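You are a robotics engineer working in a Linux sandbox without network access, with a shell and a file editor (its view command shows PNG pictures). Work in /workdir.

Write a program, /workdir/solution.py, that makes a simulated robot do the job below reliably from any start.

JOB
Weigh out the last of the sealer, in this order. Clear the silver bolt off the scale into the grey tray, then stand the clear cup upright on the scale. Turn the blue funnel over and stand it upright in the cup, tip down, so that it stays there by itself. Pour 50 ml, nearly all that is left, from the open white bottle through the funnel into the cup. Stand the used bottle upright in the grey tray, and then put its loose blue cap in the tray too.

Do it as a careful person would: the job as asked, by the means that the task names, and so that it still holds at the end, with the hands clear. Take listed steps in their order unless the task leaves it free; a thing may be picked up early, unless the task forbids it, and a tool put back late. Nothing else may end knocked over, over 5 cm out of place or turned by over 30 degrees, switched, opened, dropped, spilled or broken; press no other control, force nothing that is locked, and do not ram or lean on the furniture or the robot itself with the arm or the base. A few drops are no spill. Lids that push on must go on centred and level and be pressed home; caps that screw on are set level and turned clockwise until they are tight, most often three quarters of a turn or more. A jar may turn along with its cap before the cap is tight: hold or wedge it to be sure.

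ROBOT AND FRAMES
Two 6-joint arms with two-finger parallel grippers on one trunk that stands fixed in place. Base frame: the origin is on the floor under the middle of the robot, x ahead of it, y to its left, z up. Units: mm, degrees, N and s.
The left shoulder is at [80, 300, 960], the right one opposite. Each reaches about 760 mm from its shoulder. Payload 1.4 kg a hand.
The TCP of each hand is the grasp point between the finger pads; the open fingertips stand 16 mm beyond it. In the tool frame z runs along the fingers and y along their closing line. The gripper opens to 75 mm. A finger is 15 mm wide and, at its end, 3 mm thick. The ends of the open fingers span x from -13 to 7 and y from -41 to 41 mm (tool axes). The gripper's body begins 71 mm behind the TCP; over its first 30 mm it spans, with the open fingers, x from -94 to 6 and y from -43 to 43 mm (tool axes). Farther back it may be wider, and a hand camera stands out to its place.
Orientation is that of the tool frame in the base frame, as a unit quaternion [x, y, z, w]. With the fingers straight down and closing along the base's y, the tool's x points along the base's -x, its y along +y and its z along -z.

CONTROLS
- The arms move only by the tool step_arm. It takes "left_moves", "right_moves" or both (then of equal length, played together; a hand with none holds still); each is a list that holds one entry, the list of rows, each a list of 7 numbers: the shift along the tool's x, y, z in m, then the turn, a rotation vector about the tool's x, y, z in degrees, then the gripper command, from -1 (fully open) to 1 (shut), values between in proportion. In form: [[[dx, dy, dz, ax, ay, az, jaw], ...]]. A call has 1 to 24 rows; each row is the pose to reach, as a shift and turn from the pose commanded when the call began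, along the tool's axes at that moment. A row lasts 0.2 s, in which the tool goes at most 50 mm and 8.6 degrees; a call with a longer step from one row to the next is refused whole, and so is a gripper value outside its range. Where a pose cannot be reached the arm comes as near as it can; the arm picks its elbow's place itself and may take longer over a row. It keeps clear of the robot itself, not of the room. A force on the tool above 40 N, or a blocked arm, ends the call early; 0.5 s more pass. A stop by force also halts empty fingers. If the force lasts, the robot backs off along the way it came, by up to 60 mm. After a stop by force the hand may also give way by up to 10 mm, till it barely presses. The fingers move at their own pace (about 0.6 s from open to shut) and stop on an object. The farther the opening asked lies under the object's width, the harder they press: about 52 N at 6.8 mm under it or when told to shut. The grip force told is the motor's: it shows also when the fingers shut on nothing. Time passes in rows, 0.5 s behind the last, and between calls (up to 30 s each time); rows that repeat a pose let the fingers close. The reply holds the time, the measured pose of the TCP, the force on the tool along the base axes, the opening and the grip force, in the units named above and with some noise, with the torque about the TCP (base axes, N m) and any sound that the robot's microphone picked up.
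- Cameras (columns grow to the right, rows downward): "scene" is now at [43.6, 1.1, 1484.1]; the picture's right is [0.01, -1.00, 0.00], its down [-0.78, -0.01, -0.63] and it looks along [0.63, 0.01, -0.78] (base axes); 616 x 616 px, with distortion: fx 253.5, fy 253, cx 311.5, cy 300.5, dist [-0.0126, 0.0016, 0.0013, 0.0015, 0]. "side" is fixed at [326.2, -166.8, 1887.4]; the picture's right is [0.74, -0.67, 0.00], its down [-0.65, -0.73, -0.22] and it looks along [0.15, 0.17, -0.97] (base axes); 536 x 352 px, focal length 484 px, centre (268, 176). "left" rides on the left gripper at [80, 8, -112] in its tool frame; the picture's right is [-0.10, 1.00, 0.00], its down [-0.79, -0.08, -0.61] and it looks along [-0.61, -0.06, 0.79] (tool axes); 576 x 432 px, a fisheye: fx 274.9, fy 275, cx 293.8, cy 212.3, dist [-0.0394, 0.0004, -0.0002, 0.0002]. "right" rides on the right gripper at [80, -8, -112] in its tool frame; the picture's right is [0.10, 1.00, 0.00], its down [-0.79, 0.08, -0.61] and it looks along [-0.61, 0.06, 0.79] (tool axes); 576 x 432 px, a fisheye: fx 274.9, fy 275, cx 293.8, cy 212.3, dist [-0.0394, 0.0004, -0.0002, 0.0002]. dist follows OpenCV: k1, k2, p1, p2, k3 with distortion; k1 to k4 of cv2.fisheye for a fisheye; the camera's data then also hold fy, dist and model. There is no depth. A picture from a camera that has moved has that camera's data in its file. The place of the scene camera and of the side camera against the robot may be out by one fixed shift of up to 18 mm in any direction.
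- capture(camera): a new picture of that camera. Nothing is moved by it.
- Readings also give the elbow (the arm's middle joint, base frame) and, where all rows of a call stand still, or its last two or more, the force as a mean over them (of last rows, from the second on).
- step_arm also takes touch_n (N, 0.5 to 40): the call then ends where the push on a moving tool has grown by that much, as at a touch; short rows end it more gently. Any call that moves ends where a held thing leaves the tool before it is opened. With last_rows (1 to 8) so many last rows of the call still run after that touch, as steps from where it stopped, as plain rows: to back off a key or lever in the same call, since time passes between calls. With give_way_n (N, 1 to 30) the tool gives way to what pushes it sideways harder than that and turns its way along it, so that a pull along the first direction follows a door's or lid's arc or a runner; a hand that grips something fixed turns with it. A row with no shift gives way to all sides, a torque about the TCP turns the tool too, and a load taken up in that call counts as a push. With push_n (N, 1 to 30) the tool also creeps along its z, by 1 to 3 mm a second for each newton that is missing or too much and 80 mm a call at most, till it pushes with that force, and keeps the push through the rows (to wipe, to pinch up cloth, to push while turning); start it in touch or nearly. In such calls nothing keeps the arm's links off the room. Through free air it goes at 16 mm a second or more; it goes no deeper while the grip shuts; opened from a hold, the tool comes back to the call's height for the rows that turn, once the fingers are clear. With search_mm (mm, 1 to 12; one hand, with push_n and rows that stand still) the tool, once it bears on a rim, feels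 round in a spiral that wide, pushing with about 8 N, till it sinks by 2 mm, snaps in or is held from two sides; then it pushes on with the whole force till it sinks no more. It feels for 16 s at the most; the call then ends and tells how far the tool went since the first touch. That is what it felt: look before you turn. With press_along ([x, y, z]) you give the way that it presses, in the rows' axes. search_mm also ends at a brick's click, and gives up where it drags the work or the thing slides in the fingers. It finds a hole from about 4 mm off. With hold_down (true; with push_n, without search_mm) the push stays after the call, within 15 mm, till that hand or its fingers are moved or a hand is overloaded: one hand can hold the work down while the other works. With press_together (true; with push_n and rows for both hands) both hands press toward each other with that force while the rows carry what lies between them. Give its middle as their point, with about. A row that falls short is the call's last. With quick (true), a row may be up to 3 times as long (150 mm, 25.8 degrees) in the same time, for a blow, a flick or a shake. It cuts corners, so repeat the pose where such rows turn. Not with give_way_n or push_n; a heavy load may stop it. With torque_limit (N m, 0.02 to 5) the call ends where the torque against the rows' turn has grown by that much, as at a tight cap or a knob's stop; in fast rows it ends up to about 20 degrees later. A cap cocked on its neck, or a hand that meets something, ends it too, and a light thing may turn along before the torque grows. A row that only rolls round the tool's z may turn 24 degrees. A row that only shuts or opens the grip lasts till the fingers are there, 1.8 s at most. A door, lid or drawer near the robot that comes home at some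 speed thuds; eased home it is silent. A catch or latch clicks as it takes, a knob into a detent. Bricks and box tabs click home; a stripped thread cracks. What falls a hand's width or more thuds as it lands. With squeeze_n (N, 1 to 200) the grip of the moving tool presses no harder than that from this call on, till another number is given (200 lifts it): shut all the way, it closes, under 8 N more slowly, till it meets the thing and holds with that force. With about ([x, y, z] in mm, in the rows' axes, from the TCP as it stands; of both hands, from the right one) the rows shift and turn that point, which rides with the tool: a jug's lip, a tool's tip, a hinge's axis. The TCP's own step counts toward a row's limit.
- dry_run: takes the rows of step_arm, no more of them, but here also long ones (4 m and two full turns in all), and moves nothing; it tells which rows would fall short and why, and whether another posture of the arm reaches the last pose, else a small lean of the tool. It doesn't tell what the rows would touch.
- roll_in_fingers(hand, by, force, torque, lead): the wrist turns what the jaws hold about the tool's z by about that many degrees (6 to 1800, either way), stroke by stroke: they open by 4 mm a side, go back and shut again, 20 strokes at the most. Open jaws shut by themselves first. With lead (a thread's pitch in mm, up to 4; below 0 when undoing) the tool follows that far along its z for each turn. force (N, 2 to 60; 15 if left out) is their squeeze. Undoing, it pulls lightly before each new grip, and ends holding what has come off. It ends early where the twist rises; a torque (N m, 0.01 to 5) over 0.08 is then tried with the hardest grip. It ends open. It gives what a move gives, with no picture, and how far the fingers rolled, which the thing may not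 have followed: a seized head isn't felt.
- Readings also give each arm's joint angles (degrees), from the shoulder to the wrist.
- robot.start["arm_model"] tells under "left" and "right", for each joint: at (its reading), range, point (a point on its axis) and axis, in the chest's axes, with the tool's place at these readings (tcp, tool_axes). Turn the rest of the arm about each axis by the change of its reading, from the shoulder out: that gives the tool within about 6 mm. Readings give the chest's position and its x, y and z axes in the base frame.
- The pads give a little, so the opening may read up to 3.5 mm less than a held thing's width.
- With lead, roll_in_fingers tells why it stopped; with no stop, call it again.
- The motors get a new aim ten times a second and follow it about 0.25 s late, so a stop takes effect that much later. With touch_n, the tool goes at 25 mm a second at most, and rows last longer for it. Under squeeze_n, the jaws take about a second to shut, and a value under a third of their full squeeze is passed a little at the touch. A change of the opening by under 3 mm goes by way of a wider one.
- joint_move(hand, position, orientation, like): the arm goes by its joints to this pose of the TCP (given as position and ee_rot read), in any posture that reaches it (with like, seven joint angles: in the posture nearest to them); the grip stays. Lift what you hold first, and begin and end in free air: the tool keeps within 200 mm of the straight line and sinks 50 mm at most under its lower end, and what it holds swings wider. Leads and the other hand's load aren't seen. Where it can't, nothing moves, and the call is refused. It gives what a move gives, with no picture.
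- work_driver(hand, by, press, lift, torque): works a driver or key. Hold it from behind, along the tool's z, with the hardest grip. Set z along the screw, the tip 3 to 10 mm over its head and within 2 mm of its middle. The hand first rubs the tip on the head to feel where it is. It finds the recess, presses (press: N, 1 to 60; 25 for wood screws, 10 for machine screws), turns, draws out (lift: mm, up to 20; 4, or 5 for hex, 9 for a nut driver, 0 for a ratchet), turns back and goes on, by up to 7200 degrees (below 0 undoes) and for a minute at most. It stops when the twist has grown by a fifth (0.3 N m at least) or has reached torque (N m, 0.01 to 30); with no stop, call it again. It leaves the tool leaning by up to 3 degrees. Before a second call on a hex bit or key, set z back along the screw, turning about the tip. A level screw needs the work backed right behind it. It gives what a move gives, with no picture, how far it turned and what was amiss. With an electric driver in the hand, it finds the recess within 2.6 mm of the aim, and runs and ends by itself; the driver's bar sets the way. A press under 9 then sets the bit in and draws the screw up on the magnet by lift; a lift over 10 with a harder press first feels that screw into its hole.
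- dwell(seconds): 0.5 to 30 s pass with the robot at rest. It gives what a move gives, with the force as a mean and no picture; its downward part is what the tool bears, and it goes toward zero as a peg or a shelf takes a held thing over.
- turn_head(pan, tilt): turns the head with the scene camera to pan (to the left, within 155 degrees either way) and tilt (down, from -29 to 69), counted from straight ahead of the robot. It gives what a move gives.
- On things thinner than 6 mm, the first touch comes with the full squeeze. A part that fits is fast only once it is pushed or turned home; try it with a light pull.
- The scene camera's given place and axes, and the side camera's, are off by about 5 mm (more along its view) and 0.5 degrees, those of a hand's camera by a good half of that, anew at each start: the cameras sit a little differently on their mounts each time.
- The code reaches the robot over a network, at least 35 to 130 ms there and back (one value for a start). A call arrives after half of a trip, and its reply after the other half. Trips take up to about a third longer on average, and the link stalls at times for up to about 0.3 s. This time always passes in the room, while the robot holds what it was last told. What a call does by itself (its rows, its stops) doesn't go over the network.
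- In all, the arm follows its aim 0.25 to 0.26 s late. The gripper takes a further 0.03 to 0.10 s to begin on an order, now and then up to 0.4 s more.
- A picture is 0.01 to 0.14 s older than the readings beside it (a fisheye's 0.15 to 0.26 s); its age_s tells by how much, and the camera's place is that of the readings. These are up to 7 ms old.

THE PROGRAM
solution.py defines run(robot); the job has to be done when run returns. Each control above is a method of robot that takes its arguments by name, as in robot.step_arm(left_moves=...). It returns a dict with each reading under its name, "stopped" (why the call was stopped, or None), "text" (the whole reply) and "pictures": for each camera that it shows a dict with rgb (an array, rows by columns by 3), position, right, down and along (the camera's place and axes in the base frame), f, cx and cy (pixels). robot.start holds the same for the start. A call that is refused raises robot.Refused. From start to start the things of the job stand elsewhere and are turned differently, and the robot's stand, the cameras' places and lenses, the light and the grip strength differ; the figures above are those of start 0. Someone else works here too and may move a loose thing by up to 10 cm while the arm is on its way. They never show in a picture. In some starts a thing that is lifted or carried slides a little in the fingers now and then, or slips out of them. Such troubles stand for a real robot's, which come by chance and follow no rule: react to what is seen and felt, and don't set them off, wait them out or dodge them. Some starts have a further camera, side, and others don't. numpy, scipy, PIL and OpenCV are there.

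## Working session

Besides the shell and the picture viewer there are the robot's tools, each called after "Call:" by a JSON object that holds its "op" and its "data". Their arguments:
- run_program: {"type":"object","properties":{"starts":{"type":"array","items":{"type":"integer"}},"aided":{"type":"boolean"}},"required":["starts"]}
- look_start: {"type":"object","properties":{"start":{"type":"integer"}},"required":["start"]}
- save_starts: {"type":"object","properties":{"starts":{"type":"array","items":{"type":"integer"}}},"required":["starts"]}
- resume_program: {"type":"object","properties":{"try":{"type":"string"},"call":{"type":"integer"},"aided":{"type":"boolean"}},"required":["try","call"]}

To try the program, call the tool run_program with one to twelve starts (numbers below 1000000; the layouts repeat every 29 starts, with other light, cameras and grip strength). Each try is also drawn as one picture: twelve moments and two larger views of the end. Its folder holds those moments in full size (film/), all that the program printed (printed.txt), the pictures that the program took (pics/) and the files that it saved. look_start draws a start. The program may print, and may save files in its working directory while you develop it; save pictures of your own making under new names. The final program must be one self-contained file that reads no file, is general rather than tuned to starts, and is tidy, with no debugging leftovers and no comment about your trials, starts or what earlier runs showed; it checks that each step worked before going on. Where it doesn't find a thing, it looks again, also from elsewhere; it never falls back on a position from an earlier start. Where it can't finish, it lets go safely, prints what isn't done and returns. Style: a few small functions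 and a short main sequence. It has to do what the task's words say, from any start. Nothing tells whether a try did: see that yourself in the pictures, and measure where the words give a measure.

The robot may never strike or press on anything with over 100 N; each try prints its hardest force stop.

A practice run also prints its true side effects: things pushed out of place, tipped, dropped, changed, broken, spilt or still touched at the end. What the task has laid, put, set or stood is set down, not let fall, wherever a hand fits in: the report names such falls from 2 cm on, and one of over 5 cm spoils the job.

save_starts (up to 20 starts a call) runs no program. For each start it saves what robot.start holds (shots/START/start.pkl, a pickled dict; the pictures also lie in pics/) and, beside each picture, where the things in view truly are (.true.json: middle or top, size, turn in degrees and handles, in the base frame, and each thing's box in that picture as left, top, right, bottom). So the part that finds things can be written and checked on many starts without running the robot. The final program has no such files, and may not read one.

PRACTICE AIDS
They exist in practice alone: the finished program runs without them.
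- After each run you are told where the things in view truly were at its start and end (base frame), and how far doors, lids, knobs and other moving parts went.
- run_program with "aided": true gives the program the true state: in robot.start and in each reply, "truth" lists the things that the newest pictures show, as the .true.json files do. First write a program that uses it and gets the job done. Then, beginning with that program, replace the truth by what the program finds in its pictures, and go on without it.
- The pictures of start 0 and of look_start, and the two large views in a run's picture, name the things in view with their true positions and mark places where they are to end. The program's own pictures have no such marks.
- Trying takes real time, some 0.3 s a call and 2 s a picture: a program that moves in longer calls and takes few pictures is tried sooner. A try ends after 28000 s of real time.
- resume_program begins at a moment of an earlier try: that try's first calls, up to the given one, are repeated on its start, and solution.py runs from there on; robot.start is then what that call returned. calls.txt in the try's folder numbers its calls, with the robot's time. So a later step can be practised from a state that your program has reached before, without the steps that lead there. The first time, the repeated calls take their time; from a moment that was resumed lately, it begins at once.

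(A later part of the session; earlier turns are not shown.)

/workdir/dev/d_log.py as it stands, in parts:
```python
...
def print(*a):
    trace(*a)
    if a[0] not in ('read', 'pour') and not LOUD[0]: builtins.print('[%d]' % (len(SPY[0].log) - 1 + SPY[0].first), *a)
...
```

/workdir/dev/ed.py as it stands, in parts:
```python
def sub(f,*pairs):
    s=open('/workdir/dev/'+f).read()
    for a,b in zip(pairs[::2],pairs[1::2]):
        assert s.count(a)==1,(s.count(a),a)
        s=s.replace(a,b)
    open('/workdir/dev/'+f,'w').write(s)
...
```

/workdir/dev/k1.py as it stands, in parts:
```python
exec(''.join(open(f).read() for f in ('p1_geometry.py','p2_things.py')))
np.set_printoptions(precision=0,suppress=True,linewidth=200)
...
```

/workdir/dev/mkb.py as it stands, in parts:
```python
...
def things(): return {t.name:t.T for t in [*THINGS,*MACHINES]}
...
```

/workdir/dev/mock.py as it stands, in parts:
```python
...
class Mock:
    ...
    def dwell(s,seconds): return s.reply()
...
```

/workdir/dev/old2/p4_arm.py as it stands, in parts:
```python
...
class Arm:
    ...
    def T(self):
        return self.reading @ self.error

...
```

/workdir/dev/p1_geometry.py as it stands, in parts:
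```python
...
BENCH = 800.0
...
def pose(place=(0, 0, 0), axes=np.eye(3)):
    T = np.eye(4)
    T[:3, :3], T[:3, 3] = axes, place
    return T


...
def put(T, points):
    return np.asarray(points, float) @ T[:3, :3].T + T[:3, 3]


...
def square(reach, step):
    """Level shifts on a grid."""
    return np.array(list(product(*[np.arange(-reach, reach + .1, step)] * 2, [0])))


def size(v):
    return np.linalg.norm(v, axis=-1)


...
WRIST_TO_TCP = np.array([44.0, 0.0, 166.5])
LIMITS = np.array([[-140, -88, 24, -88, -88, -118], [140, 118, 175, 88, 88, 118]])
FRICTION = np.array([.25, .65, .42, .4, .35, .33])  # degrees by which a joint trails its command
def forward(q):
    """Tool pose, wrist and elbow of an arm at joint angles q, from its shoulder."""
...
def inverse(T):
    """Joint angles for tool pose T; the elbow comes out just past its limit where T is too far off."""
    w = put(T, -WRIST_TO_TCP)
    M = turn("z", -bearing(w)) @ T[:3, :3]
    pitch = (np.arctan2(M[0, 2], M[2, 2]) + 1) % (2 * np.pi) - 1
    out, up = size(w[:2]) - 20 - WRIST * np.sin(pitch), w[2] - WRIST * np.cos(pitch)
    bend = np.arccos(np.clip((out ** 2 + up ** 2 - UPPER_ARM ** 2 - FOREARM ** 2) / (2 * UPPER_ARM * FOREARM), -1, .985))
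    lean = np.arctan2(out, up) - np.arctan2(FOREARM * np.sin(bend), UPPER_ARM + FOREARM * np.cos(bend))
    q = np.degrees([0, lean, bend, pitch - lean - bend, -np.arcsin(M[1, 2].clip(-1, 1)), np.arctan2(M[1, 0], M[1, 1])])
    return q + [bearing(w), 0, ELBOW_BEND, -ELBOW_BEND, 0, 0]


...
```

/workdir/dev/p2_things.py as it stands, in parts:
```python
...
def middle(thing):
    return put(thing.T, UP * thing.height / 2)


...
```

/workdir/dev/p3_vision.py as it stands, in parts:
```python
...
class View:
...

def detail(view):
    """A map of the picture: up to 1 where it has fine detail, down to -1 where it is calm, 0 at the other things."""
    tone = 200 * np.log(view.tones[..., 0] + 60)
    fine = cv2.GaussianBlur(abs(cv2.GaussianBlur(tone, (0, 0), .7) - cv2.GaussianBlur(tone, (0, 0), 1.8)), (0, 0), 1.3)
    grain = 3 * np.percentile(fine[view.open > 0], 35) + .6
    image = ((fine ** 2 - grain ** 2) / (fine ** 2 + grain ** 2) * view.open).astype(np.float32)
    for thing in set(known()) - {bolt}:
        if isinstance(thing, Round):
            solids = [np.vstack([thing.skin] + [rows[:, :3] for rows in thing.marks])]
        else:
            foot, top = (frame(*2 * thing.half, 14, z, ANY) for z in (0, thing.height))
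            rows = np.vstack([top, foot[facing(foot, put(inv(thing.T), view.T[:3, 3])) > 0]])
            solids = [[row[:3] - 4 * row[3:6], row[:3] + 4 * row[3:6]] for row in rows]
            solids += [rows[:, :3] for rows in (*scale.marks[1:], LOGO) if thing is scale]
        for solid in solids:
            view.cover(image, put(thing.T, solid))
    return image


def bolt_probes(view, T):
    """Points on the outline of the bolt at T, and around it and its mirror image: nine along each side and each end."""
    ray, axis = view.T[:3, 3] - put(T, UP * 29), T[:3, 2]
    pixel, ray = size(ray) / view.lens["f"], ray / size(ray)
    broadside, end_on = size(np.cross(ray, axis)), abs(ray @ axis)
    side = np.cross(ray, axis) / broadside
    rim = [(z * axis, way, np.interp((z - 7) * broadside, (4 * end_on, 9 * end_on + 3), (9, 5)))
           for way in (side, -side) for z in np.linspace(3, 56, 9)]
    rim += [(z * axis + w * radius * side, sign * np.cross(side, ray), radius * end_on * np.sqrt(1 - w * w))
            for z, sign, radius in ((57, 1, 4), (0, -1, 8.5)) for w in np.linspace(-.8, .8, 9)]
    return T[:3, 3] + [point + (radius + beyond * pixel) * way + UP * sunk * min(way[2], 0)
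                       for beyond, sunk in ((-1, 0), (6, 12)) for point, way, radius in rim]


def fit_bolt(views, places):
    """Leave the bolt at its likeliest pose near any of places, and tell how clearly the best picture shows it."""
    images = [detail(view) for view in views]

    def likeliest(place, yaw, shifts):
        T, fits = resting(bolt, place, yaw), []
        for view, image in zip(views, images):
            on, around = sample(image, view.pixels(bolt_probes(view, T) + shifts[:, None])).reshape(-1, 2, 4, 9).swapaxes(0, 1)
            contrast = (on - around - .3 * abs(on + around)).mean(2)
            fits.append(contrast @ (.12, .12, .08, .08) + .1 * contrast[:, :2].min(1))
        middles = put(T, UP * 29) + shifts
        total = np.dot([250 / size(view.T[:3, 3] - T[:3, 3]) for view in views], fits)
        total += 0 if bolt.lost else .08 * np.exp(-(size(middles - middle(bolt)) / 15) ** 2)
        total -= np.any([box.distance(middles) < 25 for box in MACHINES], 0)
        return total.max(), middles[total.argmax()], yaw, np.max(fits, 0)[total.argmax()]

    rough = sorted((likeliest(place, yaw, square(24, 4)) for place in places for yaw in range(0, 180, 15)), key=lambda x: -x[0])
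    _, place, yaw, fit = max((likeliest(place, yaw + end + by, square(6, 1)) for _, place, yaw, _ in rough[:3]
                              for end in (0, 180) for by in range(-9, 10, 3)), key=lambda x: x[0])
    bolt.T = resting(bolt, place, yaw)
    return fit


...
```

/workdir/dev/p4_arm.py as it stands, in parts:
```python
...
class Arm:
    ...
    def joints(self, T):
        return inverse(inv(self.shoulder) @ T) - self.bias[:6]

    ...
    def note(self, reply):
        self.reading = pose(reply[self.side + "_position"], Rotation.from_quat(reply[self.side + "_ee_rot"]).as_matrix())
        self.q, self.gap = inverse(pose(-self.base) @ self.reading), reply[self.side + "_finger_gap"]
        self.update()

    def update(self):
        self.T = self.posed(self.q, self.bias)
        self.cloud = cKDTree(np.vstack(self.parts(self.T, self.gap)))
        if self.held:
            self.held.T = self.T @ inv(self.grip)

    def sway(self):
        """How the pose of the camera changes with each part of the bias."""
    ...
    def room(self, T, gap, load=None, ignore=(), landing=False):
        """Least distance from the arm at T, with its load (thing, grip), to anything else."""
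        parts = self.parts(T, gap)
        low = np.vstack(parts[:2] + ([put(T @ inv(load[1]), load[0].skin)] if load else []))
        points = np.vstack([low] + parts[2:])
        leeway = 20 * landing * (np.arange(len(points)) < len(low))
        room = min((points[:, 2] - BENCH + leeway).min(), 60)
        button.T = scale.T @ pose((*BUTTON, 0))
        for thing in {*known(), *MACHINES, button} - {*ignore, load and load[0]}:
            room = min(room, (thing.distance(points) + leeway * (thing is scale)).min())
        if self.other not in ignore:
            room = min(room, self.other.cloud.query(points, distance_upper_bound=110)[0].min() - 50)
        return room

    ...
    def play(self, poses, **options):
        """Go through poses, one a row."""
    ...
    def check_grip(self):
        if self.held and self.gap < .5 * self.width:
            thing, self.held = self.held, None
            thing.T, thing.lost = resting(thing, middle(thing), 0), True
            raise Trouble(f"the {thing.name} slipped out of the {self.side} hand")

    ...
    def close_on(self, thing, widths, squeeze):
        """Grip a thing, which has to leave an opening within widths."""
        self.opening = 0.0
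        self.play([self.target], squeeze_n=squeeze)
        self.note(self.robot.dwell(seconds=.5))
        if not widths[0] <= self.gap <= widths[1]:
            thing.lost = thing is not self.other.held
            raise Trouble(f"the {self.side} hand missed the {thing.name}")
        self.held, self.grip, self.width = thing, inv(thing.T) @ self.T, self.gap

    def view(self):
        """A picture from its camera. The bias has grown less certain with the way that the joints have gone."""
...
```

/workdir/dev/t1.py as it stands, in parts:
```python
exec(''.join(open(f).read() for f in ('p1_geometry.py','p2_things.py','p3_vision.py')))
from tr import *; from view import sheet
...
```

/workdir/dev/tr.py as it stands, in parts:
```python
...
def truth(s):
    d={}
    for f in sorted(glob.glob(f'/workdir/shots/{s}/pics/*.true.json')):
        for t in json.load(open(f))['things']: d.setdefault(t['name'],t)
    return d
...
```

```bash
cd /workdir/dev; for f in ed.py build.py mock.py bv1.py bb.py m4.py s2.py y2.py ev.py d_log.py; do echo "=== $f"; cat $f; done
```

```text
=== ed.py
def sub(f,*pairs):
    s=open('/workdir/dev/'+f).read()
    for a,b in zip(pairs[::2],pairs[1::2]):
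        assert s.count(a)==1,(s.count(a),a)
        s=s.replace(a,b)
    open('/workdir/dev/'+f,'w').write(s)
def swap(f,start,end,new):
    s=open('/workdir/dev/'+f).read()
    assert s.count(start)==1,start
    i=s.index(start); j=s.index(end,i+1) if end else len(s)
    open('/workdir/dev/'+f,'w').write(s[:i]+new+s[j:])
=== build.py
import sys,glob,base64
s=''.join(open(f).read() for f in sorted(glob.glob('/workdir/dev/p[0-9]_*.py')))
a=sys.argv[1:]
if a!=['final']:
    s+=open('/workdir/dev/d_log.py').read()
    if a:
        r,_,n=a[0].partition('.')
        st=open(glob.glob(f'/workdir/runs/{int(r):03d}_start{n or "*"}/state_{a[1]}.pkl')[0],'rb').read()
        import pickle; print('call',pickle.loads(st)['call'])
        steps=[x for x in a[2:] if not x.endswith('.py')] or a[1:2]
        for x in a[2:]:
            if x.endswith('.py'): s+=open(x).read()
        s+=f'\nRESUME = ({base64.b64encode(st)!r}, {steps!r})\n'
open('/workdir/solution.py','w').write(s)
=== mock.py
import glob,sys,time
exec(compile(''.join(open(f).read() for f in sorted(glob.glob('p[0-9]_*.py'))),'sol','exec'))
from tr import *
np.set_printoptions(precision=0,suppress=True,linewidth=200)
NAMES={scale:'kitchen scale',tray:'scrap tray',funnel:'funnel',bottle:'laminate sealer bottle',cap:'lid',cup:'mixing cup',bolt:'bolt'}
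def tpose(t):
    T=pose([*t["centre"][:2], t["foot_top_z"][0]], turn("z", t["yaw"])) @ pose([-10.5 * (t["name"] == "funnel"), 0, 0])
    return T@pose((-29,0,8.5),turn('y',90)) if t['name']=='bolt' else T
class Mock:
    class Refused(Exception): pass
    def __init__(s,n):
        s.start=start(n); s.n=n; s.T={c:pose(s.start[c+'_position'],Rotation.from_quat(s.start[c+'_ee_rot']).as_matrix()) for c in ('left','right')}; s.gap={'left':75,'right':75}; s.calls=0; s.rows=0; s.minslack=99
    def reply(s):
        r={'stopped':None,'text':''}
        for c,T in s.T.items(): r.update({c+'_position':T[:3,3].copy(),c+'_ee_rot':Rotation.from_matrix(T[:3,:3]).as_quat(),c+'_finger_gap':s.gap[c]})
        return r
    def step_arm(s,left_moves=None,right_moves=None,**k):
        c='left' if left_moves else 'right'; rows=np.array((left_moves or right_moves)[0]); T0=P=s.T[c]; s.calls+=1; s.rows+=len(rows)
        for r in rows:
            T=T0@moved(np.eye(4),r[:3]*1000,r[3:6]); d,a=between(P,T); assert size(d)<50 and size(a)<8.6,(d,a); P=T
            arm=getattr(B[0],c); sl=arm.slack(T)
            if sl<-1: print('   slack',c,sl,T[:3,3])
            if arm.held is bottle and hasattr(s,'tilts'): s.tilts.append(tilt(T@inv(arm.grip)))
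        s.T[c]=T; s.gap[c]=(1-r[6])*37.5 if r[6]<1 else s.gap[c]
        return s.reply()
    def dwell(s,seconds): return s.reply()
    def turn_head(s,**k): return s.reply()
B=[None]
def wake(self):
    B[0]=self
    for arm in self.arms: arm.follow([arm.T, moved(arm.T, UP * 45, (0, -4, 0)), pose((*arm.T[:2, 3], 1060), aim(0, 65)), self.rest_pose(arm)], 35)
    tt=truth(self.robot.n)
    for t in THINGS: t.T,t.lost=tpose(tt[NAMES[t]]),False
    for box, offset in MACHINES.items(): box.T = pose(scale.T[:3, 3] + offset)
Bench.wake=wake; Bench.look=lambda s,a,*w:None; search=lambda t,*a:not setattr(t,'lost',False); Bench.survey=lambda s:(s.park(),setattr(funnel,'lost',False)); Bench.overview=lambda s:None; Arm.view=lambda s:None
def look_(s,arm,*w):
    if s.right.held is not bottle: return
    v=View(arm.robot.start['pictures'][arm.side]); v.T=arm.T@arm.mount; v.side=arm.side; return arm.unveil(v)
Bench.look=look_
def read_display(v):
    digits.T=scale.T; e=v.T[:3,3]-put(scale.T,(*DISPLAY,18)); o=(in_sight(v,digits)[1],size(e),np.degrees(np.arcsin(e[2]/size(e))))
    g=int(42+np.interp(tilt(bottle.T),[94.5,98,101,104,107,116],[0,25,38,47,52,59])); ok=o[0]==1 and o[1]<480
    s=v.side[0].upper()+'%.1f/%.0f/%.0f'%o
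    if (g>=92 or not ok and v.side=='left') and s not in OUT: OUT.append(s)
    return g if ok else None
oc=Arm.close_on
def close_on(s,thing,widths,squeeze):
    s.robot.gap[s.side]=np.mean(widths); oc(s,thing,widths,squeeze); OUT.append(f'{s.side[0]}:{thing.name} p{tilt(s.T)-90:.0f} w{s.gap:.0f} r{s.room(s.T,s.gap,ignore=[thing],landing=True):.0f} s{s.slack(s.T):.0f}')
Arm.close_on=close_on
oo=Arm.open
def open_(s,o):
    t=s.held; oo(s,o)
    if t: OUT.append(f'-> r{s.room(s.T,s.gap,ignore=[t],landing=True):.0f} s{s.slack(s.T):.0f}'+(str(put(inv(tray.T),middle(t))[:2]) if on_top(tray,middle(t)) else '')+';')
Arm.open=open_
if __name__=='__main__':
  import builtins
  for n in eval(sys.argv[1]):
    OUT=[]; print=lambda *a:OUT.append(' '.join(str(round(x)) if isinstance(x,float) else str(x) for x in a)) if a[0]!='==' else None
    m=Mock(n); t0=time.time()
    try: run(m)
    except Trouble as e: OUT.append('TROUBLE '+str(e))
    builtins.print(n,' '.join(OUT),m.calls,m.rows,'%.0fs'%(time.time()-t0),flush=True)
=== bv1.py
P=dict(near=230,on=-1,out=6,sunk=12,pen=.3,w=(.12,.12,.08,.08),mn=.1,keep=5,g=3,g0=.6,fill=0,blur=1.3,s1=.7,s2=1.8,osunk=0,loc=0,lw=15)
def detail(view,k):
    tone = 200 * np.log(view.tones[..., 0] + 60)
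    fine = cv2.GaussianBlur(abs(cv2.GaussianBlur(tone, (0, 0), P['s1']) - cv2.GaussianBlur(tone, (0, 0), P['s2'])), (0, 0), P['blur']*k)
    grain = P['g'] * np.percentile(fine[view.open > 0], 35) + P['g0'] + P['loc']*cv2.dilate(fine,np.ones((int(P['lw']*k),)*2))
    image = ((fine ** 2 - grain ** 2) / (fine ** 2 + grain ** 2) * view.open).astype(np.float32)
    for thing in set(known()) - {bolt}:
        if isinstance(thing, Round):
            solids = [np.vstack([thing.skin] + [rows[:, :3] for rows in thing.marks])]
        else:
            foot, top = (frame(*2 * thing.half, 14, z, ANY) for z in (0, thing.height))
            rows = np.vstack([top, foot[facing(foot, put(inv(thing.T), view.T[:3, 3])) > 0]])
            solids = [[row[:3] - 4 * row[3:6], row[:3] + 4 * row[3:6]] for row in rows]
            solids += [rows[:, :3] for rows in (*scale.marks[1:], LOGO) if thing is scale]
        for solid in solids:
            view.cover(image, put(thing.T, solid))
    return image

def bolt_probes(view, T):
    ray, axis = view.T[:3, 3] - put(T, UP * 29), T[:3, 2]
    pixel, ray = max(size(ray),P['near']) / view.lens["f"], ray / size(ray)
    broadside, end_on = size(np.cross(ray, axis)), abs(ray @ axis)
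    side = np.cross(ray, axis) / broadside
    rim = [(z * axis, way, np.interp((z - 7) * broadside, (4 * end_on, 9 * end_on + 3), (9, 5)))
           for way in (side, -side) for z in np.linspace(3, 56, 9)]
    rim += [(z * axis + w * radius * side, sign * np.cross(side, ray), radius * end_on * np.sqrt(1 - w * w))
            for z, sign, radius in ((57, 1, 4), (0, -1, 8.5)) for w in np.linspace(-.8, .8, 9)]
    return T[:3, 3] + [point + (radius + beyond * pixel) * way + UP * sunk * min(way[2], 0)
                       for beyond, sunk in ((P['on'], P['osunk']), (P['out'], P['sunk'])) for point, way, radius in rim]

def fit_bolt(views, places):
    images = [detail(view,max(1,P['near']/size(view.T[:3,3]-[*np.mean(places,0),820]))) for view in views]
    def likeliest(place, yaw, shifts):
        T, fits = resting(bolt, place, yaw), []
        for view, image in zip(views, images):
            on, around = sample(image, view.pixels(bolt_probes(view, T) + shifts[:, None])).reshape(-1, 2, 4, 9).swapaxes(0, 1)
            contrast = (on - around - P['pen'] * abs(on + around)).mean(2)
            fits.append(contrast @ P['w'] + P['mn'] * contrast[:, :2].min(1))
        middles = put(T, UP * 29) + shifts
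        total = np.dot([250 / size(view.T[:3, 3] - T[:3, 3]) for view in views], fits)
        total += 0 if bolt.lost else .08 * np.exp(-(size(middles - middle(bolt)) / 15) ** 2)
        total -= np.any([box.distance(middles) < 25 for box in MACHINES], 0)
        return total.max(), middles[total.argmax()], yaw, np.max(fits, 0)[total.argmax()]
    rough = sorted((likeliest(place, yaw, square(24, 4)) for place in places for yaw in range(0, 360, 15)), key=lambda x: -x[0])
    _, place, yaw, fit = max((likeliest(place, yaw + by, square(5, 1)) for _, place, yaw, _ in rough[:P['keep']]
                              for by in range(-9, 10, 3)), key=lambda x: x[0])
    bolt.T = resting(bolt, place, yaw)
    return fit
=== bb.py
# bolt benchmark: python3 bb.py [variant.py] [-v] [filter]
exec(open('fv.py').read())
for a in sys.argv[1:]:
    if a.endswith('.py'): exec(open(a).read())
    elif '=' in a: exec(a)
from multiprocessing import Pool
cv2.setNumThreads(1)
def unpack(s):
    vs=[]
    for lens,T,o in s['views']:
        v=View({**lens,'rgb':cv2.imdecode(lens['rgb'],1)}); v.T=T; v.open=np.unpackbits(o)[:v.open.size].reshape(v.open.shape); vs.append(v)
    for t in [*THINGS,*MACHINES]: t.T=s['things'].get(t.name)
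    for box, offset in MACHINES.items(): box.T = pose(scale.T[:3, 3] + offset)
    bolt.T=s['true']; return vs
def one(f):
    out=[]; rng=np.random.default_rng(1)
    for s in pickle.load(open(f,'rb')):
        vs=unpack(s); P=s['true']; e=vs[-1].T[:3,3]-middle(bolt); jit=rng.uniform(-25,25,3)*[1,1,0]
        if s['n']!='W' and (size(e)>330 or e[2]<.45*size(e) or in_sight(vs[0],bolt)[1]<.7): continue
        kind='W' if s['n']=='W' else 'T' if rests(bolt,tray) else 'N' if size(e)<200 else 'M'
        places=put(scale.T,square(40,80)) if kind=='W' else [middle(bolt)+jit] if kind=='T' else middle(bolt)+jit+square(50,100)
        bolt.lost=True; fit=_locate(bolt,vs,places); d=put(inv(P),middle(bolt))-UP*29; a=(bearing(bolt.T[:3,2])-bearing(P[:3,2])+90)%360-90
        for v in vs: v.cover(v.open,put(P,(bolt.skin-[0,0,29])*[2.4,2.4,1.4]+[4,0,29]))
        false=_locate(bolt,vs,places) if '-t' not in sys.argv else 0
        out.append((kind,f[3:-4]+':'+str(s['n']),fit,d[2],d[1],(a+90)%180-90,abs(a)>90,false))
    return out
if sys.argv[0]=='bb.py':
  t0=time.time()
  with Pool(2) as p: R=sum(p.map(one,sorted(glob.glob('bs/*.pkl')),1),[])
  for k in 'WMNT':
    A=np.array([r[2:] for r in R if r[0]==k],float); q=lambda x,p:' '.join('%.2f'%y if abs(x).max()<1.5 else '%.1f'%y for y in np.percentile(x,p))
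    print(k,len(A),'fit',q(A[:,0],[0,5,50]),'| along',q(abs(A[:,1]),[50,90,100]),'| across',q(abs(A[:,2]),[50,90,100]),'| yaw',q(abs(A[:,3]),[50,90,100]),'| flips',int(A[:,4].sum()),'| false',q(A[:,5],[50,95,100]))
  print('; '.join('%s%s %.2f/%.2f(%.0f,%.0f,%.0f)'%(r[0],r[1],r[2],r[7],*r[3:6]) for r in R if abs(r[3])>8 or abs(r[4])>(5 if r[0] in 'MN' else 8) or abs(r[5])>9 or r[2]<r[7]+.1),'%.0fs'%(time.time()-t0))
=== m4.py
from mock import *
import mock
m=Mock(18); b=Bench(m); b.wake(); arm=b.right
print(sorted({(tuple(truth(n)['kitchen scale']['centre'][:2])) for n in range(29)}), [ (n,*map(int,truth(n)['kitchen scale']['centre'][:2])) for n in range(29)])
for xy in ((620,100),(570,100),(520,0)):
  scale.T[:2,3]=xy
  for box, offset in MACHINES.items(): box.T = pose(scale.T[:3, 3] + offset)
  for spot in ((12,4),(25,0)):
    cup.T=resting(cup,put(scale.T,(*spot,0)),0); funnel.T=seated(120)
    for h,p in ((75,26),(75,34),(90,18),(105,12),(105,20),(105,30),(60,26)):
        arm.grip=pose((0,0,h),aim(0,p)); res=[]
        for swing,spin in product(range(30,171,10),range(-110,-19,10)):
            level=aim(arm.heading(middle(funnel))+swing,0,spin)
            for height in range(40,100,5):
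                poses=[pouring(arm,tip(level,by),height+lift) for by,lift in ((19,0),(10,0),(0,0),(-15,25))]
                reach=min(map(arm.slack,poses))
                if reach<2: break
                if min(arm.room(T,64,(bottle,arm.grip)) for T in poses)>16:
                    pts=np.vstack([put(T,np.vstack(hand_parts(64)[:3])) for T in poses[:2]]); mouth=put(poses[1]@inv(arm.grip),UP*168)
                    low=pts[pts[:,2]<mouth[2]-8]; res.append((height,round(min(size((low-mouth)[:,:2]),default=99)),round(reach),swing,spin)); break
        f=lambda c,r:min([x for x in res if x[1]>=c and x[2]>=r],key=lambda x:(x[0],-x[2]),default=None)
        print(xy,spot,(h,p),f(20,3),f(28,3),f(28,10),f(35,15))
=== s2.py
import glob,sys,re,pickle
exec(compile(''.join(open(f).read() for f in sorted(glob.glob('p[0-9]_*.py'))),'sol','exec'))
from view import sheet
np.set_printoptions(precision=0,suppress=True,linewidth=200)
ims=[];lab=[]
for d in sorted(glob.glob('/workdir/runs/01[12]_start*')):
    T=open(d+'/trace.txt').read()
    if '] pour ' not in T: continue
    T=T[T.index('] pour '):]
    L=pickle.load(open(d+'/log.pkl','rb')); F=pickle.load(open(d+'/fits.pkl','rb'))[1]
    st=pickle.load(open(d+'/state_pour.pkl','rb')); mount=st['arms'][1]['mount']
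    ns=[int(n) for n in re.findall(r'\[(\d+)\] look r',T) if int(n) in F and tilt(F[int(n)][2]['bottle'])>97.5]
    n=ns[0]; cam,_,P=F[n]; tool=cam@inv(mount); B=P['bottle']; mouth=put(B,UP*168); g=inv(B)@tool
    pts=put(tool,np.vstack(hand_parts(64)[:3])); low=pts[pts[:,2]<mouth[2]-12]
    print(d[-11:],T.splitlines()[0][7:11],'pitch %.0f h %.0f'%(tilt(g)-90,g[2,3]),'elev %.0f'%np.degrees(np.arcsin(-np.cross(tool[:3,1],B[:3,2])[2]*np.sign(np.cross(tool[:3,1],B[:3,2])@tool[:3,2]))),'mouth',mouth-P['funnel'][:3,3],'stream-hand %.0f'%size((low-mouth)[:,:2]).min())
    for k in range(n+1,n+4):
        if L[k][0]=='capture' and 'left' in L[k][2]['pictures'] and k in F:
            p=dict(L[k][2]['pictures']['left']); p['rgb']=cv2.imdecode(p['rgb'],1); v=View(p); v.T=F[k][0]
            c=v.pixels((mouth+P['funnel'][:3,3])/2).round().astype(int); z=3
            im=cv2.resize(np.pad(p['rgb'],((60,60),(60,60),(0,0)))[c[1]:c[1]+120,c[0]:c[0]+120],None,fx=z,fy=z,interpolation=cv2.INTER_CUBIC)
            for base,col in ((mouth,(255,0,0)),(P['funnel'][:3,3]+UP*60,(0,255,0))):
                for u in v.pixels(base-UP*np.arange(0,120,20)[:,None]): cv2.circle(im,tuple(((u-c+60+.5)*z).astype(int)),1,col,-1)
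            ims.append(im); lab.append(d[-11:]); break
sheet(ims,4,labels=lab)
=== y2.py
exec(open('fv.py').read())
for run in sys.argv[1:]:
    b=load_state(None,pickle.load(open(rundir(run)+'/state_stow_bottle.pkl','rb'))); arm=b.right
    print(run,'bolt',put(inv(tray.T)@bolt.T,[UP*0,UP*58])[:,:2].tolist(),{t.name:p for t,p in TRAY_PLAN.items()},'grip',tilt(arm.grip)-90,arm.grip[:3,3])
    out=[]
    for p in TRAY_GRID:
        place=put(tray.T,p); heading=bearing((resting(bottle,place,0)@arm.grip)[:3,2]); o=[]
        for swing in range(-75,76,15):
            P=resting(bottle,place,arm.heading(place)+swing-heading); T=P@arm.grip
            o.append((min(arm.room(T,75,(bottle,arm.grip),landing=True),arm.slack(T),arm.room(backed(T,55),75,ignore=[bottle]),arm.room(backed(T,30),75,ignore=[bottle])),p[:2],swing,tray.distance(put(P,bottle.skin)).min(),bolt.distance(put(P,bottle.skin)).min(),arm.room(T,75,ignore=[bottle])))
        out.append(max(o,key=lambda x:x[0]))
    for o in sorted(out,key=lambda x:-x[0])[:5]: print(*[np.round(x) for x in o])
=== ev.py
# events of aided runs: movements of things that are not gripped, grips and releases
import sys,glob,pickle,re,numpy as np
S={'kitchen scale':'scale','scrap tray':'tray','funnel':'funnel','laminate sealer bottle':'bottle','lid':'cap','mixing cup':'cup','bolt':'bolt'}
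r,_,st=sys.argv[1].partition('.')
for d in sorted(glob.glob(f'/workdir/runs/{int(r):03d}_start{st or "*"}')):
    L=pickle.load(open(d+'/log.pkl','rb')); first=pickle.load(open(d+'/fits.pkl','rb'))[0]; cur={}; out=[]; shut={'left':None,'right':None}
    steps={int(a):b for a,b in re.findall(r'\[(\d+)\] == (\w+)',open(d+'/trace.txt').read())}
    for i,(n,k,rep) in enumerate(L,first):
        was=dict(shut)
        for s in shut:
            if s+'_moves' in k:
                if k[s+'_moves'][0][-1][6]<1: shut[s]=None
                elif not shut[s]: shut[s]=min(cur,key=lambda x:np.linalg.norm(cur[x][:3]-rep[s+'_position'])+200*(x in('scale','tray'))); out.append('%s+%s(%.0f)'%(s[0],shut[s],rep[s+'_finger_gap']))
        for t in rep.get('truth') or []:
            if t['name'] not in S: continue
            x=S[t['name']]; p=np.r_[t['centre'],t['tilt']]
            if x in cur and abs(p-cur[x]).max()<=1.5: continue
            if x in cur and not(x in was.values() and x in shut.values()): out.append('[%d]%s%s%s'%(i,x,'v' if x in was.values() else '',str((p-cur[x])[:3].astype(int).tolist()).replace(' ',''))+(' t%d>%d'%(cur[x][3],p[3]) if abs(p-cur[x])[3]>1 else ''))
            cur[x]=p
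        if i in steps: out.append('|'+steps[i].upper())
    print(d[-8:],' '.join(out),'END funnel',cur['funnel'][3],'cup',cur['cup'][:2]-cur['scale'][:2],'\n')
=== d_log.py


# ================================================================ development only
import pickle, traceback, time, base64, builtins
np.set_printoptions(precision=1, suppress=True, linewidth=200)
NAMES = {scale: 'kitchen scale', tray: 'scrap tray', funnel: 'funnel', bottle: 'laminate sealer bottle', cap: 'lid', cup: 'mixing cup', bolt: 'bolt'}
SPY = [None]; FITS = {}
LOUD = [False]
def trace(*a):
    with open('trace.txt', 'a') as f: builtins.print('[%d]' % (len(SPY[0].log) - 1 + SPY[0].first), *a, file=None if LOUD[0] else f)
def print(*a):
    trace(*a)
    if a[0] not in ('read', 'pour') and not LOUD[0]: builtins.print('[%d]' % (len(SPY[0].log) - 1 + SPY[0].first), *a)
class Spy:
    def __init__(s, robot):
        s.r, s.start, s.Refused, s.log, s.truth, s.first = robot, robot.start, robot.Refused, [('start', {}, dict(robot.start))], {}, 0
        s.all = {t['name']: t for t in robot.start.get('truth') or []}
    def __getattr__(s, name):
        def f(**k):
            try: r = getattr(s.r, name)(**k)
            except s.Refused as e:
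                print('REFUSED', name, e); raise
            s.log.append((name, k, dict(r)))
            for t in r.get('truth') or []:
                o = s.all.get(t['name']); s.all[t['name']] = t
                if o and t['name'] in NAMES.values() and abs(np.r_[np.subtract(o['centre'], t['centre']), o['tilt'] - t['tilt']]).max() > 1: trace('      true', t['name'], np.array(t['centre']), 'tilt', t['tilt'], 'yaw', t['yaw'])
            if name == 'capture': s.truth = {t['name']: t for t in r.get('truth') or []}
            if r.get('stopped'): print('STOP', r['stopped'])
            elif 'sound' in r.get('text', '') or 'heard' in r.get('text', ''): print('SOUND', [l for l in r['text'].splitlines() if 'sound' in l or 'heard' in l])
            return r
        return f
def OFFSET():
    t = SPY[0].all.get('kitchen scale'); return middle(scale) - t['centre'] if t and scale.T is not None else np.zeros(3)
_locate = locate
def locate(t, views, places):
    f = _locate(t, views, places); tt = SPY[0].all.get(NAMES[t])
    trace('locate', t.name, len(views), len(places), '%.2f' % f, tt and put(t.T, (10.5 * (t is funnel), 0, t.height / 2)) - tt['centre'] - OFFSET(), tt and t is bolt and round((bearing(t.T[:3, 2]) - tt['yaw'] + 90) % 360 - 90))
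    return f
def overlay(v, k=1.5):
    im = cv2.resize(v.lens["rgb"], None, fx=k, fy=k, interpolation=cv2.INTER_CUBIC)
    for t in known():
        rows, _ = in_sight(v, t)
        if not len(rows): continue
        uv, n, off, w = nearest_edges(v, rows, 1.3)
        for u, x in zip((uv + .5) * k - .5, w): cv2.circle(im, tuple(np.round(u).astype(int)), 1, (0, 200, 0) if x > .4 else (255, 0, 0), -1)
    return im
def report(view, tag, n):
    cv2.imwrite('ov_%03d.jpg' % n, overlay(view)[:, :, ::-1])
    out = []; FITS[n] = (view.T, np.packbits(view.open), {t.name: t.T for t in known()})
    for t in known():
        f, sh = support([view], t); tt = SPY[0].truth.get(NAMES[t])
        if sh > .1: out.append('%s %.2f/%.1f' % (t.name[:3], f, sh) + (' (%.0f %.0f %.0f)' % tuple(put(t.T, (10.5 * (t is funnel), 0, t.height / 2)) - tt['centre'] - OFFSET()) + (' t%.0f/%.0f' % (tilt(t.T), tt['tilt']) if t is not bolt and (tt['tilt'] or tilt(t.T) > .5) else '') if tt else ''))
    trace(tag, '; '.join(out))
_look = Bench.look
def look_(self, arm, *a, **k):
    LAST[:] = []
    try: return _look(self, arm, *a, **k)
    finally:
        if LAST: report(LAST[0], 'look %s err %s %s gap %.1f' % (arm.side[0], *between(arm.reading, arm.T), arm.gap), LAST[1])
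LAST = []; _unveil = Arm.unveil
def unveil_(s, view): LAST[:] = view, len(SPY[0].log) - 1 + SPY[0].first; return _unveil(s, view)
Arm.unveil = unveil_
_settle = Arm.settle
def settle_(s, T, *a):
    n = len(SPY[0].log); _settle(s, T, *a); trace('settle', a, len(SPY[0].log) - n, *between(T, s.T))
Arm.settle = settle_
_follow = Arm.follow
def follow_(s, P, *a): _follow(s, P, *a); trace('moved', *between(P[-1], s.T))
Arm.follow = follow_
Bench.look = look_
def dump_state(bench, name):
    st = dict(things={t.name: t.T for t in [*THINGS, *MACHINES]}, lost={t.name: t.lost for t in THINGS}, plan={t.name: p for t, p in TRAY_PLAN.items()}, bench={k: v for k, v in vars(bench).items() if k not in ('robot', 'left', 'right', 'arms', 'begun')},
              arms=[{k: (v.name if isinstance(v, Thing) else v) for k, v in vars(a).items() if k not in ('robot', 'other')} for a in bench.arms], call=len(SPY[0].log) - 1 + SPY[0].first, step=name)
    pickle.dump(st, open('state_%s.pkl' % name, 'wb')); pickle.dump(st, open('state_%d.pkl' % st['call'], 'wb'))
    trace('==', name, 'cpu %.0f' % time.process_time())
def load_state(robot, st):
    bench = Bench.__new__(Bench); bench.robot = robot; vars(bench).update(st['bench'], begun=[])
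    bench.arms = bench.left, bench.right = Arm.__new__(Arm), Arm.__new__(Arm)
    by = {t.name: t for t in [*THINGS, *MACHINES]}
    for n, T in st['things'].items():
        if n in by: by[n].T = T
    for n, l in st['lost'].items(): by[n].lost = l
    TRAY_PLAN.update({by[n]: p for n, p in st['plan'].items()})
    for a, o, d in zip(bench.arms, bench.arms[::-1], st['arms']):
        vars(a).update(d); a.robot, a.other, a.held = robot, o, by.get(d['held'])
    return bench
def spied(f):
    def g(bench, *a, **k):
        dump_state(bench, f.__name__); return f(bench, *a, **k)
    g.__name__, g.__doc__ = f.__name__, f.__doc__
    return g
for _n in 'clear_bolt stand_cup stand_funnel seat_funnel pour stow_bottle stow_cap'.split():
    if _n in globals(): globals()[_n] = spied(globals()[_n])
_run = run
RESUME = None
def run(robot):
    spy = SPY[0] = Spy(robot)
    try:
        if RESUME:
            st = pickle.loads(base64.b64decode(RESUME[0])); spy.first = st['call']; bench = load_state(spy, st)
            for n in RESUME[1]: globals()[n](bench)
        else: _run(spy)
    except Exception: builtins.print(traceback.format_exc())
    finally:
        for _, _, r in spy.log:
            for p in (r.get('pictures') or {}).values():
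                if isinstance(p['rgb'], np.ndarray) and p['rgb'].ndim == 3: p['rgb'] = cv2.imencode('.png', p['rgb'])[1]
        pickle.dump(spy.log, open('log.pkl', 'wb')); pickle.dump((spy.first, FITS), open('fits.pkl', 'wb'))
        print('end cpu %.0f' % time.process_time())
```

```bash
cd /workdir/dev; cat tx.py; grep -n "STOP\|Trouble" ../runs/012_start*/trace.txt | cut -c1-330 | head -40
```

```text
import sys,glob,pickle
r,_,st=sys.argv[1].partition('.'); d=glob.glob(f'/workdir/runs/{int(r):03d}_start{st or "*"}')[0]
L=pickle.load(open(d+'/log.pkl','rb')); first=pickle.load(open(d+'/fits.pkl','rb'))[0]
for n in sys.argv[2:]: print(n,L[int(n)-first][0],L[int(n)-first][2]['text'][:1500].replace('\n',' | '),'\n')
../runs/012_start10/trace.txt:30:[27] Trouble: the bolt is out of sight
../runs/012_start10/trace.txt:49:[53] Trouble: the bolt is out of sight
../runs/012_start12/trace.txt:328:[371] Trouble: no room or no reach to put the bottle down
../runs/012_start12/trace.txt:335:[382] Trouble: no room or no reach to put the bottle down
../runs/012_start12/trace.txt:340:[392] Trouble: no room or no reach to put the bottle down
../runs/012_start12/trace.txt:345:[402] Trouble: no room or no reach to put the bottle down
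../runs/012_start12/trace.txt:350:[412] Trouble: no room or no reach to put the bottle down
../runs/012_start21/trace.txt:56:[55] STOP stopped in row 8 (right hand): the held thing left the tool; the commanded pose is now the measured one
../runs/012_start21/trace.txt:57:[55] Trouble: the right arm stopped: stopped in row 8 (right hand): the held thing left the tool; the commanded pose is now the measured one
../runs/012_start26/trace.txt:246:[246] Trouble: no room or no reach to put the bottle down
../runs/012_start26/trace.txt:250:[253] Trouble: no room or no reach to put the bottle down
../runs/012_start26/trace.txt:252:[259] Trouble: no room or no reach to put the bottle down
../runs/012_start26/trace.txt:254:[265] Trouble: no room or no reach to put the bottle down
../runs/012_start26/trace.txt:256:[271] Trouble: no room or no reach to put the bottle down
../runs/012_start3/trace.txt:121:[130] Trouble: the right arm stopped: out of reach
../runs/012_start3/trace.txt:129:[147] Trouble: the right arm stopped: out of reach
../runs/012_start3/trace.txt:137:[164] Trouble: the right arm stopped: out of reach
../runs/012_start3/trace.txt:145:[181] Trouble: the right arm stopped: out of reach
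../runs/012_start3/trace.txt:153:[198] Trouble: the right arm stopped: out of reach
../runs/012_start4/trace.txt:34:[31] Trouble: the bolt keeps moving
../runs/012_start4/trace.txt:53:[56] Trouble: the bolt keeps moving
../runs/012_start4/trace.txt:72:[81] Trouble: the bolt keeps moving
../runs/012_start4/trace.txt:91:[107] Trouble: the bolt keeps moving
../runs/012_start4/trace.txt:110:[132] Trouble: the bolt keeps moving
../runs/012_start47/trace.txt:19:[15] Trouble: the bolt is out of sight
../runs/012_start60/trace.txt:24:[22] STOP stopped in row 13 (left hand): the force on the tool passed its limit at 40 N (the readings are from after the stop); the commanded pose is now the measured one
../runs/012_start60/trace.txt:25:[22] Trouble: the left arm stopped: stopped in row 13 (left hand): the force on the tool passed its limit at 40 N (the readings are from after the stop); the commanded pose is now the measured one
../runs/012_start60/trace.txt:26:[26] STOP stopped in row 2 (left hand): the force on the tool passed its limit at 40 N (the readings are from after the stop); the commanded pose is now the measured one
../runs/012_start60/trace.txt:30:[34] STOP stopped (left hand): the force on the tool passed its limit at 40 N (the readings are from after the stop); the commanded pose is now the measured one
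../runs/012_start60/trace.txt:36:[38] Trouble: the bolt is out of sight
../runs/012_start60/trace.txt:46:[56] STOP stopped in row 3 (left hand): the force on the tool passed its limit at 40 N (the readings are from after the stop); the commanded pose is now the measured one
../runs/012_start60/trace.txt:47:[56] Trouble: the left arm stopped: stopped in row 3 (left hand): the force on the tool passed its limit at 40 N (the readings are from after the stop); the commanded pose is now the measured one
```

```bash
cd /workdir/dev; mkdir -p old3; cp p?_*.py old3/; cat > /tmp/e1.py <<'EOF'
from ed import *
# --- geometry
sub('p1_geometry.py','[-140, -88, 24, -88, -88, -118]','[-140, -88, 33, -88, -88, -118]','the elbow comes out just past its limit','the elbow comes out past its limit')
# --- arm
sub('p4_arm.py',
'''        self.q, self.gap = inverse(pose(-self.base) @ self.reading), reply[self.side + "_finger_gap"]
        self.update()
''','''        self.q, self.gap = inverse(pose(-self.base) @ self.reading), reply[self.side + "_finger_gap"]
        if self.side + " hand" in (reply.get("stopped") or ""):
            self.told, self.trim = self.reading, np.zeros(6)
        self.update()

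    def wait(self, seconds):
        reply = self.robot.dwell(seconds=seconds)
        self.note(reply)
        self.other.note(reply)
''',
'''        self.play([self.target], squeeze_n=squeeze)
        self.note(self.robot.dwell(seconds=.5))
''','''        self.play([self.target], squeeze_n=squeeze)
        self.wait(.5)
''',
'''        self.note(self.robot.dwell(seconds=.5))
        self.check_grip()''','''        self.wait(.5)
        self.check_grip()''',
'''        room = min((points[:, 2] - BENCH + leeway).min(), 60)
''','''        x, y, z = self.base + put(forward(self.joints(T))[0], (85, 0, -120))
        from_trunk = min(max(x - 180, abs(y) - 168, z - 875), max(x - 146, z - 970))
        room = min((points[:, 2] - BENCH + leeway).min(), from_trunk, 60)
''')
# --- vision: bolt
sub('p3_vision.py',
'''def detail(view):
    """A map of the picture: up to 1 where it has fine detail, down to -1 where it is calm, 0 at the other things."""
    tone = 200 * np.log(view.tones[..., 0] + 60)
    fine = cv2.GaussianBlur(abs(cv2.GaussianBlur(tone, (0, 0), .7) - cv2.GaussianBlur(tone, (0, 0), 1.8)), (0, 0), 1.3)
''','''CLOSE_UP = 230


def detail(view, distance):
    """A map of the picture: up to 1 where it has fine detail, down to -1 where it is calm, 0 at the other things."""
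    tone = 200 * np.log(view.tones[..., 0] + 60)
    fine = abs(cv2.GaussianBlur(tone, (0, 0), .7) - cv2.GaussianBlur(tone, (0, 0), 1.8))
    fine = cv2.GaussianBlur(fine, (0, 0), 1.3 * max(1, CLOSE_UP / distance))
''',
'pixel, ray = size(ray) / view.lens["f"], ray / size(ray)','pixel, ray = max(size(ray), CLOSE_UP) / view.lens["f"], ray / size(ray)',
'((-1, 0), (6, 12))','((-1, 0), (7, 12))',
'images = [detail(view) for view in views]','images = [detail(view, size(view.T[:3, 3] - [*np.mean(places, 0), BENCH + 20])) for view in views]',
'.08 * np.exp(-(size(middles - middle(bolt)) / 15) ** 2)','.06 * np.exp(-size(middles - middle(bolt)) / 10)',
'''    rough = sorted((likeliest(place, yaw, square(24, 4)) for place in places for yaw in range(0, 180, 15)), key=lambda x: -x[0])
    _, place, yaw, fit = max((likeliest(place, yaw + end + by, square(6, 1)) for _, place, yaw, _ in rough[:3]
                              for end in (0, 180) for by in range(-9, 10, 3)), key=lambda x: x[0])
''','''    rough = sorted((likeliest(place, yaw, square(24, 4)) for place in places for yaw in range(0, 360, 15)), key=lambda x: -x[0])
    _, place, yaw, fit = max((likeliest(place, yaw + by, square(5, 1)) for _, place, yaw, _ in rough[:5]
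                              for by in range(-9, 10, 3)), key=lambda x: x[0])
''')
EOF
PYTHONPATH=. python3 /tmp/e1.py; cat tr.py | head -30; python3 - <<'EOF'
import sys; sys.path.insert(0,'/workdir/dev')
from tr import *
import numpy as np
for n in range(29):
    t=truth(n); s=np.array(t['kitchen scale']['centre'])
    print(n,s[:2].astype(int),int(t['kitchen scale']['yaw']),{k[:6]:(np.array(t[k]['centre'])-s)[:2].astype(int).tolist() for k in ('scrap tray','funnel','laminate sealer bottle','lid','mixing cup','bolt')},int(t['scrap tray']['yaw']))
print([ (k,(np.array(v['centre'])-s).astype(int).tolist(),v.get('size')) for k,v in t.items()])
EOF
```

```text
import json,pickle,glob
def truth(s):
    d={}
    for f in sorted(glob.glob(f'/workdir/shots/{s}/pics/*.true.json')):
        for t in json.load(open(f))['things']: d.setdefault(t['name'],t)
    return d
def start(s): return pickle.load(open(f'/workdir/shots/{s}/start.pkl','rb'))
0 [620  50] -90 {'scrap ': [26, -320], 'funnel': [-20, 190], 'lamina': [-161, -295], 'lid': [-160, -80], 'mixing': [-160, 130], 'bolt': [-35, -28]} -101
1 [570  50] -90 {'scrap ': [19, -225], 'funnel': [-20, 190], 'lamina': [-203, -280], 'lid': [-160, -80], 'mixing': [-160, 130], 'bolt': [-47, -3]} -94
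2 [620  50] -90 {'scrap ': [42, -316], 'funnel': [-20, 190], 'lamina': [-202, -261], 'lid': [-160, -80], 'mixing': [-160, 130], 'bolt': [-14, 35]} -71
3 [520   0] -90 {'scrap ': [42, -365], 'funnel': [-20, 190], 'lamina': [-211, -224], 'lid': [-160, -80], 'mixing': [-160, 130], 'bolt': [24, -66]} 72
4 [520 100] -90 {'scrap ': [-13, -340], 'funnel': [-20, 190], 'lamina': [-199, -201], 'lid': [-160, -80], 'mixing': [-160, 130], 'bolt': [89, -54]} -60
5 [570  50] -90 {'scrap ': [4, -375], 'funnel': [-20, 190], 'lamina': [-189, -177], 'lid': [-160, -80], 'mixing': [-160, 130], 'bolt': [1, -8]} -137
6 [570  50] -90 {'scrap ': [59, -345], 'funnel': [-20, 190], 'lamina': [-171, -275], 'lid': [-160, -80], 'mixing': [-160, 130], 'bolt': [-11, -16]} -82
7 [570 100] -90 {'scrap ': [73, -297], 'funnel': [-20, 190], 'lamina': [-68, -166], 'lid': [-160, -80], 'mixing': [-160, 130], 'bolt': [6, 33]} 90
8 [570  50] -90 {'scrap ': [29, -292], 'funnel': [-20, 190], 'lamina': [-165, -195], 'lid': [-160, -80], 'mixing': [-160, 130], 'bolt': [34, 4]} 13
9 [570 100] -90 {'scrap ': [41, -377], 'funnel': [-20, 190], 'lamina': [-110, -293], 'lid': [-160, -80], 'mixing': [-160, 130], 'bolt': [63, 58]} 94
10 [570  50] -90 {'scrap ': [31, -238], 'funnel': [-20, 190], 'lamina': [-121, -218], 'lid': [-160, -80], 'mixing': [-160, 130], 'bolt': [-32, -12]} -178
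11 [570   0] -90 {'scrap ': [58, -330], 'funnel': [-20, 190], 'lamina': [-115, -174], 'lid': [-160, -80], 'mixing': [-160, 130], 'bolt': [-47, -54]} 96
12 [620  50] -90 {'scrap ': [32, -280], 'funnel': [-20, 190], 'lamina': [-154, -227], 'lid': [-160, -80], 'mixing': [-160, 130], 'bolt': [-53, -32]} -95
13 [570 100] -90 {'scrap ': [21, -328], 'funnel': [-20, 190], 'lamina': [-203, -223], 'lid': [-160, -80], 'mixing': [-160, 130], 'bolt': [13, -40]} 93
14 [520 100] -90 {'scrap ': [56, -201], 'funnel': [-20, 190], 'lamina': [-175, -191], 'lid': [-160, -80], 'mixing': [-160, 130], 'bolt': [-35, 0]} 90
15 [520  50] -90 {'scrap ': [56, -367], 'funnel': [-20, 190], 'lamina': [-94, -303], 'lid': [-160, -80], 'mixing': [-160, 130], 'bolt': [-4, -32]} -69
16 [570 100] -90 {'scrap ': [-14, -355], 'funnel': [-20, 190], 'lamina': [-131, -178], 'lid': [-160, -80], 'mixing': [-160, 130], 'bolt': [-33, 42]} -93
17 [620   0] -90 {'scrap ': [59, -234], 'funnel': [-20, 190], 'lamina': [-162, -267], 'lid': [-160, -80], 'mixing': [-160, 130], 'bolt': [2, 33]} -95
18 [620 100] -90 {'scrap ': [-1, -320], 'funnel': [-20, 190], 'lamina': [-190, -298], 'lid': [-160, -80], 'mixing': [-160, 130], 'bolt': [12, 30]} 157
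19 [570  50] -90 {'scrap ': [32, -206], 'funnel': [-20, 190], 'lamina': [-173, -187], 'lid': [-160, -80], 'mixing': [-160, 130], 'bolt': [70, 64]} -172
20 [520   0] -90 {'scrap ': [35, -275], 'funnel': [-20, 190], 'lamina': [-191, -190], 'lid': [-160, -80], 'mixing': [-160, 130], 'bolt': [-49, 66]} 63
21 [570 100] -90 {'scrap ': [51, -349], 'funnel': [-20, 190], 'lamina': [-172, -271], 'lid': [-160, -80], 'mixing': [-160, 130], 'bolt': [97, -4]} 101
22 [570  50] -90 {'scrap ': [49, -254], 'funnel': [-20, 190], 'lamina': [-101, -273], 'lid': [-160, -80], 'mixing': [-160, 130], 'bolt': [31, 35]} 97
23 [520   0] -90 {'scrap ': [44, -273], 'funnel': [-20, 190], 'lamina': [-149, -164], 'lid': [-160, -80], 'mixing': [-160, 130], 'bolt': [63, 21]} -126
24 [520  50] -90 {'scrap ': [51, -292], 'funnel': [-20, 190], 'lamina': [-187, -209], 'lid': [-160, -80], 'mixing': [-160, 130], 'bolt': [11, -26]} 7
25 [570   0] -90 {'scrap ': [-4, -387], 'funnel': [-20, 190], 'lamina': [-187, -174], 'lid': [-160, -80], 'mixing': [-160, 130], 'bolt': [-25, 32]} 133
26 [570  50] -90 {'scrap ': [46, -376], 'funnel': [-20, 190], 'lamina': [-131, -251], 'lid': [-160, -80], 'mixing': [-160, 130], 'bolt': [62, -1]} -174
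27 [520   0] -90 {'scrap ': [21, -357], 'funnel': [-20, 190], 'lamina': [-94, -165], 'lid': [-160, -80], 'mixing': [-160, 130], 'bolt': [7, -21]} -157
28 [570  50] -90 {'scrap ': [26, -373], 'funnel': [-20, 190], 'lamina': [-157, -308], 'lid': [-160, -80], 'mixing': [-160, 130], 'bolt': [63, 10]} 63Traceback (most recent call last):
  File "<stdin>", line 7, in <module>
KeyError: 'centre'
```

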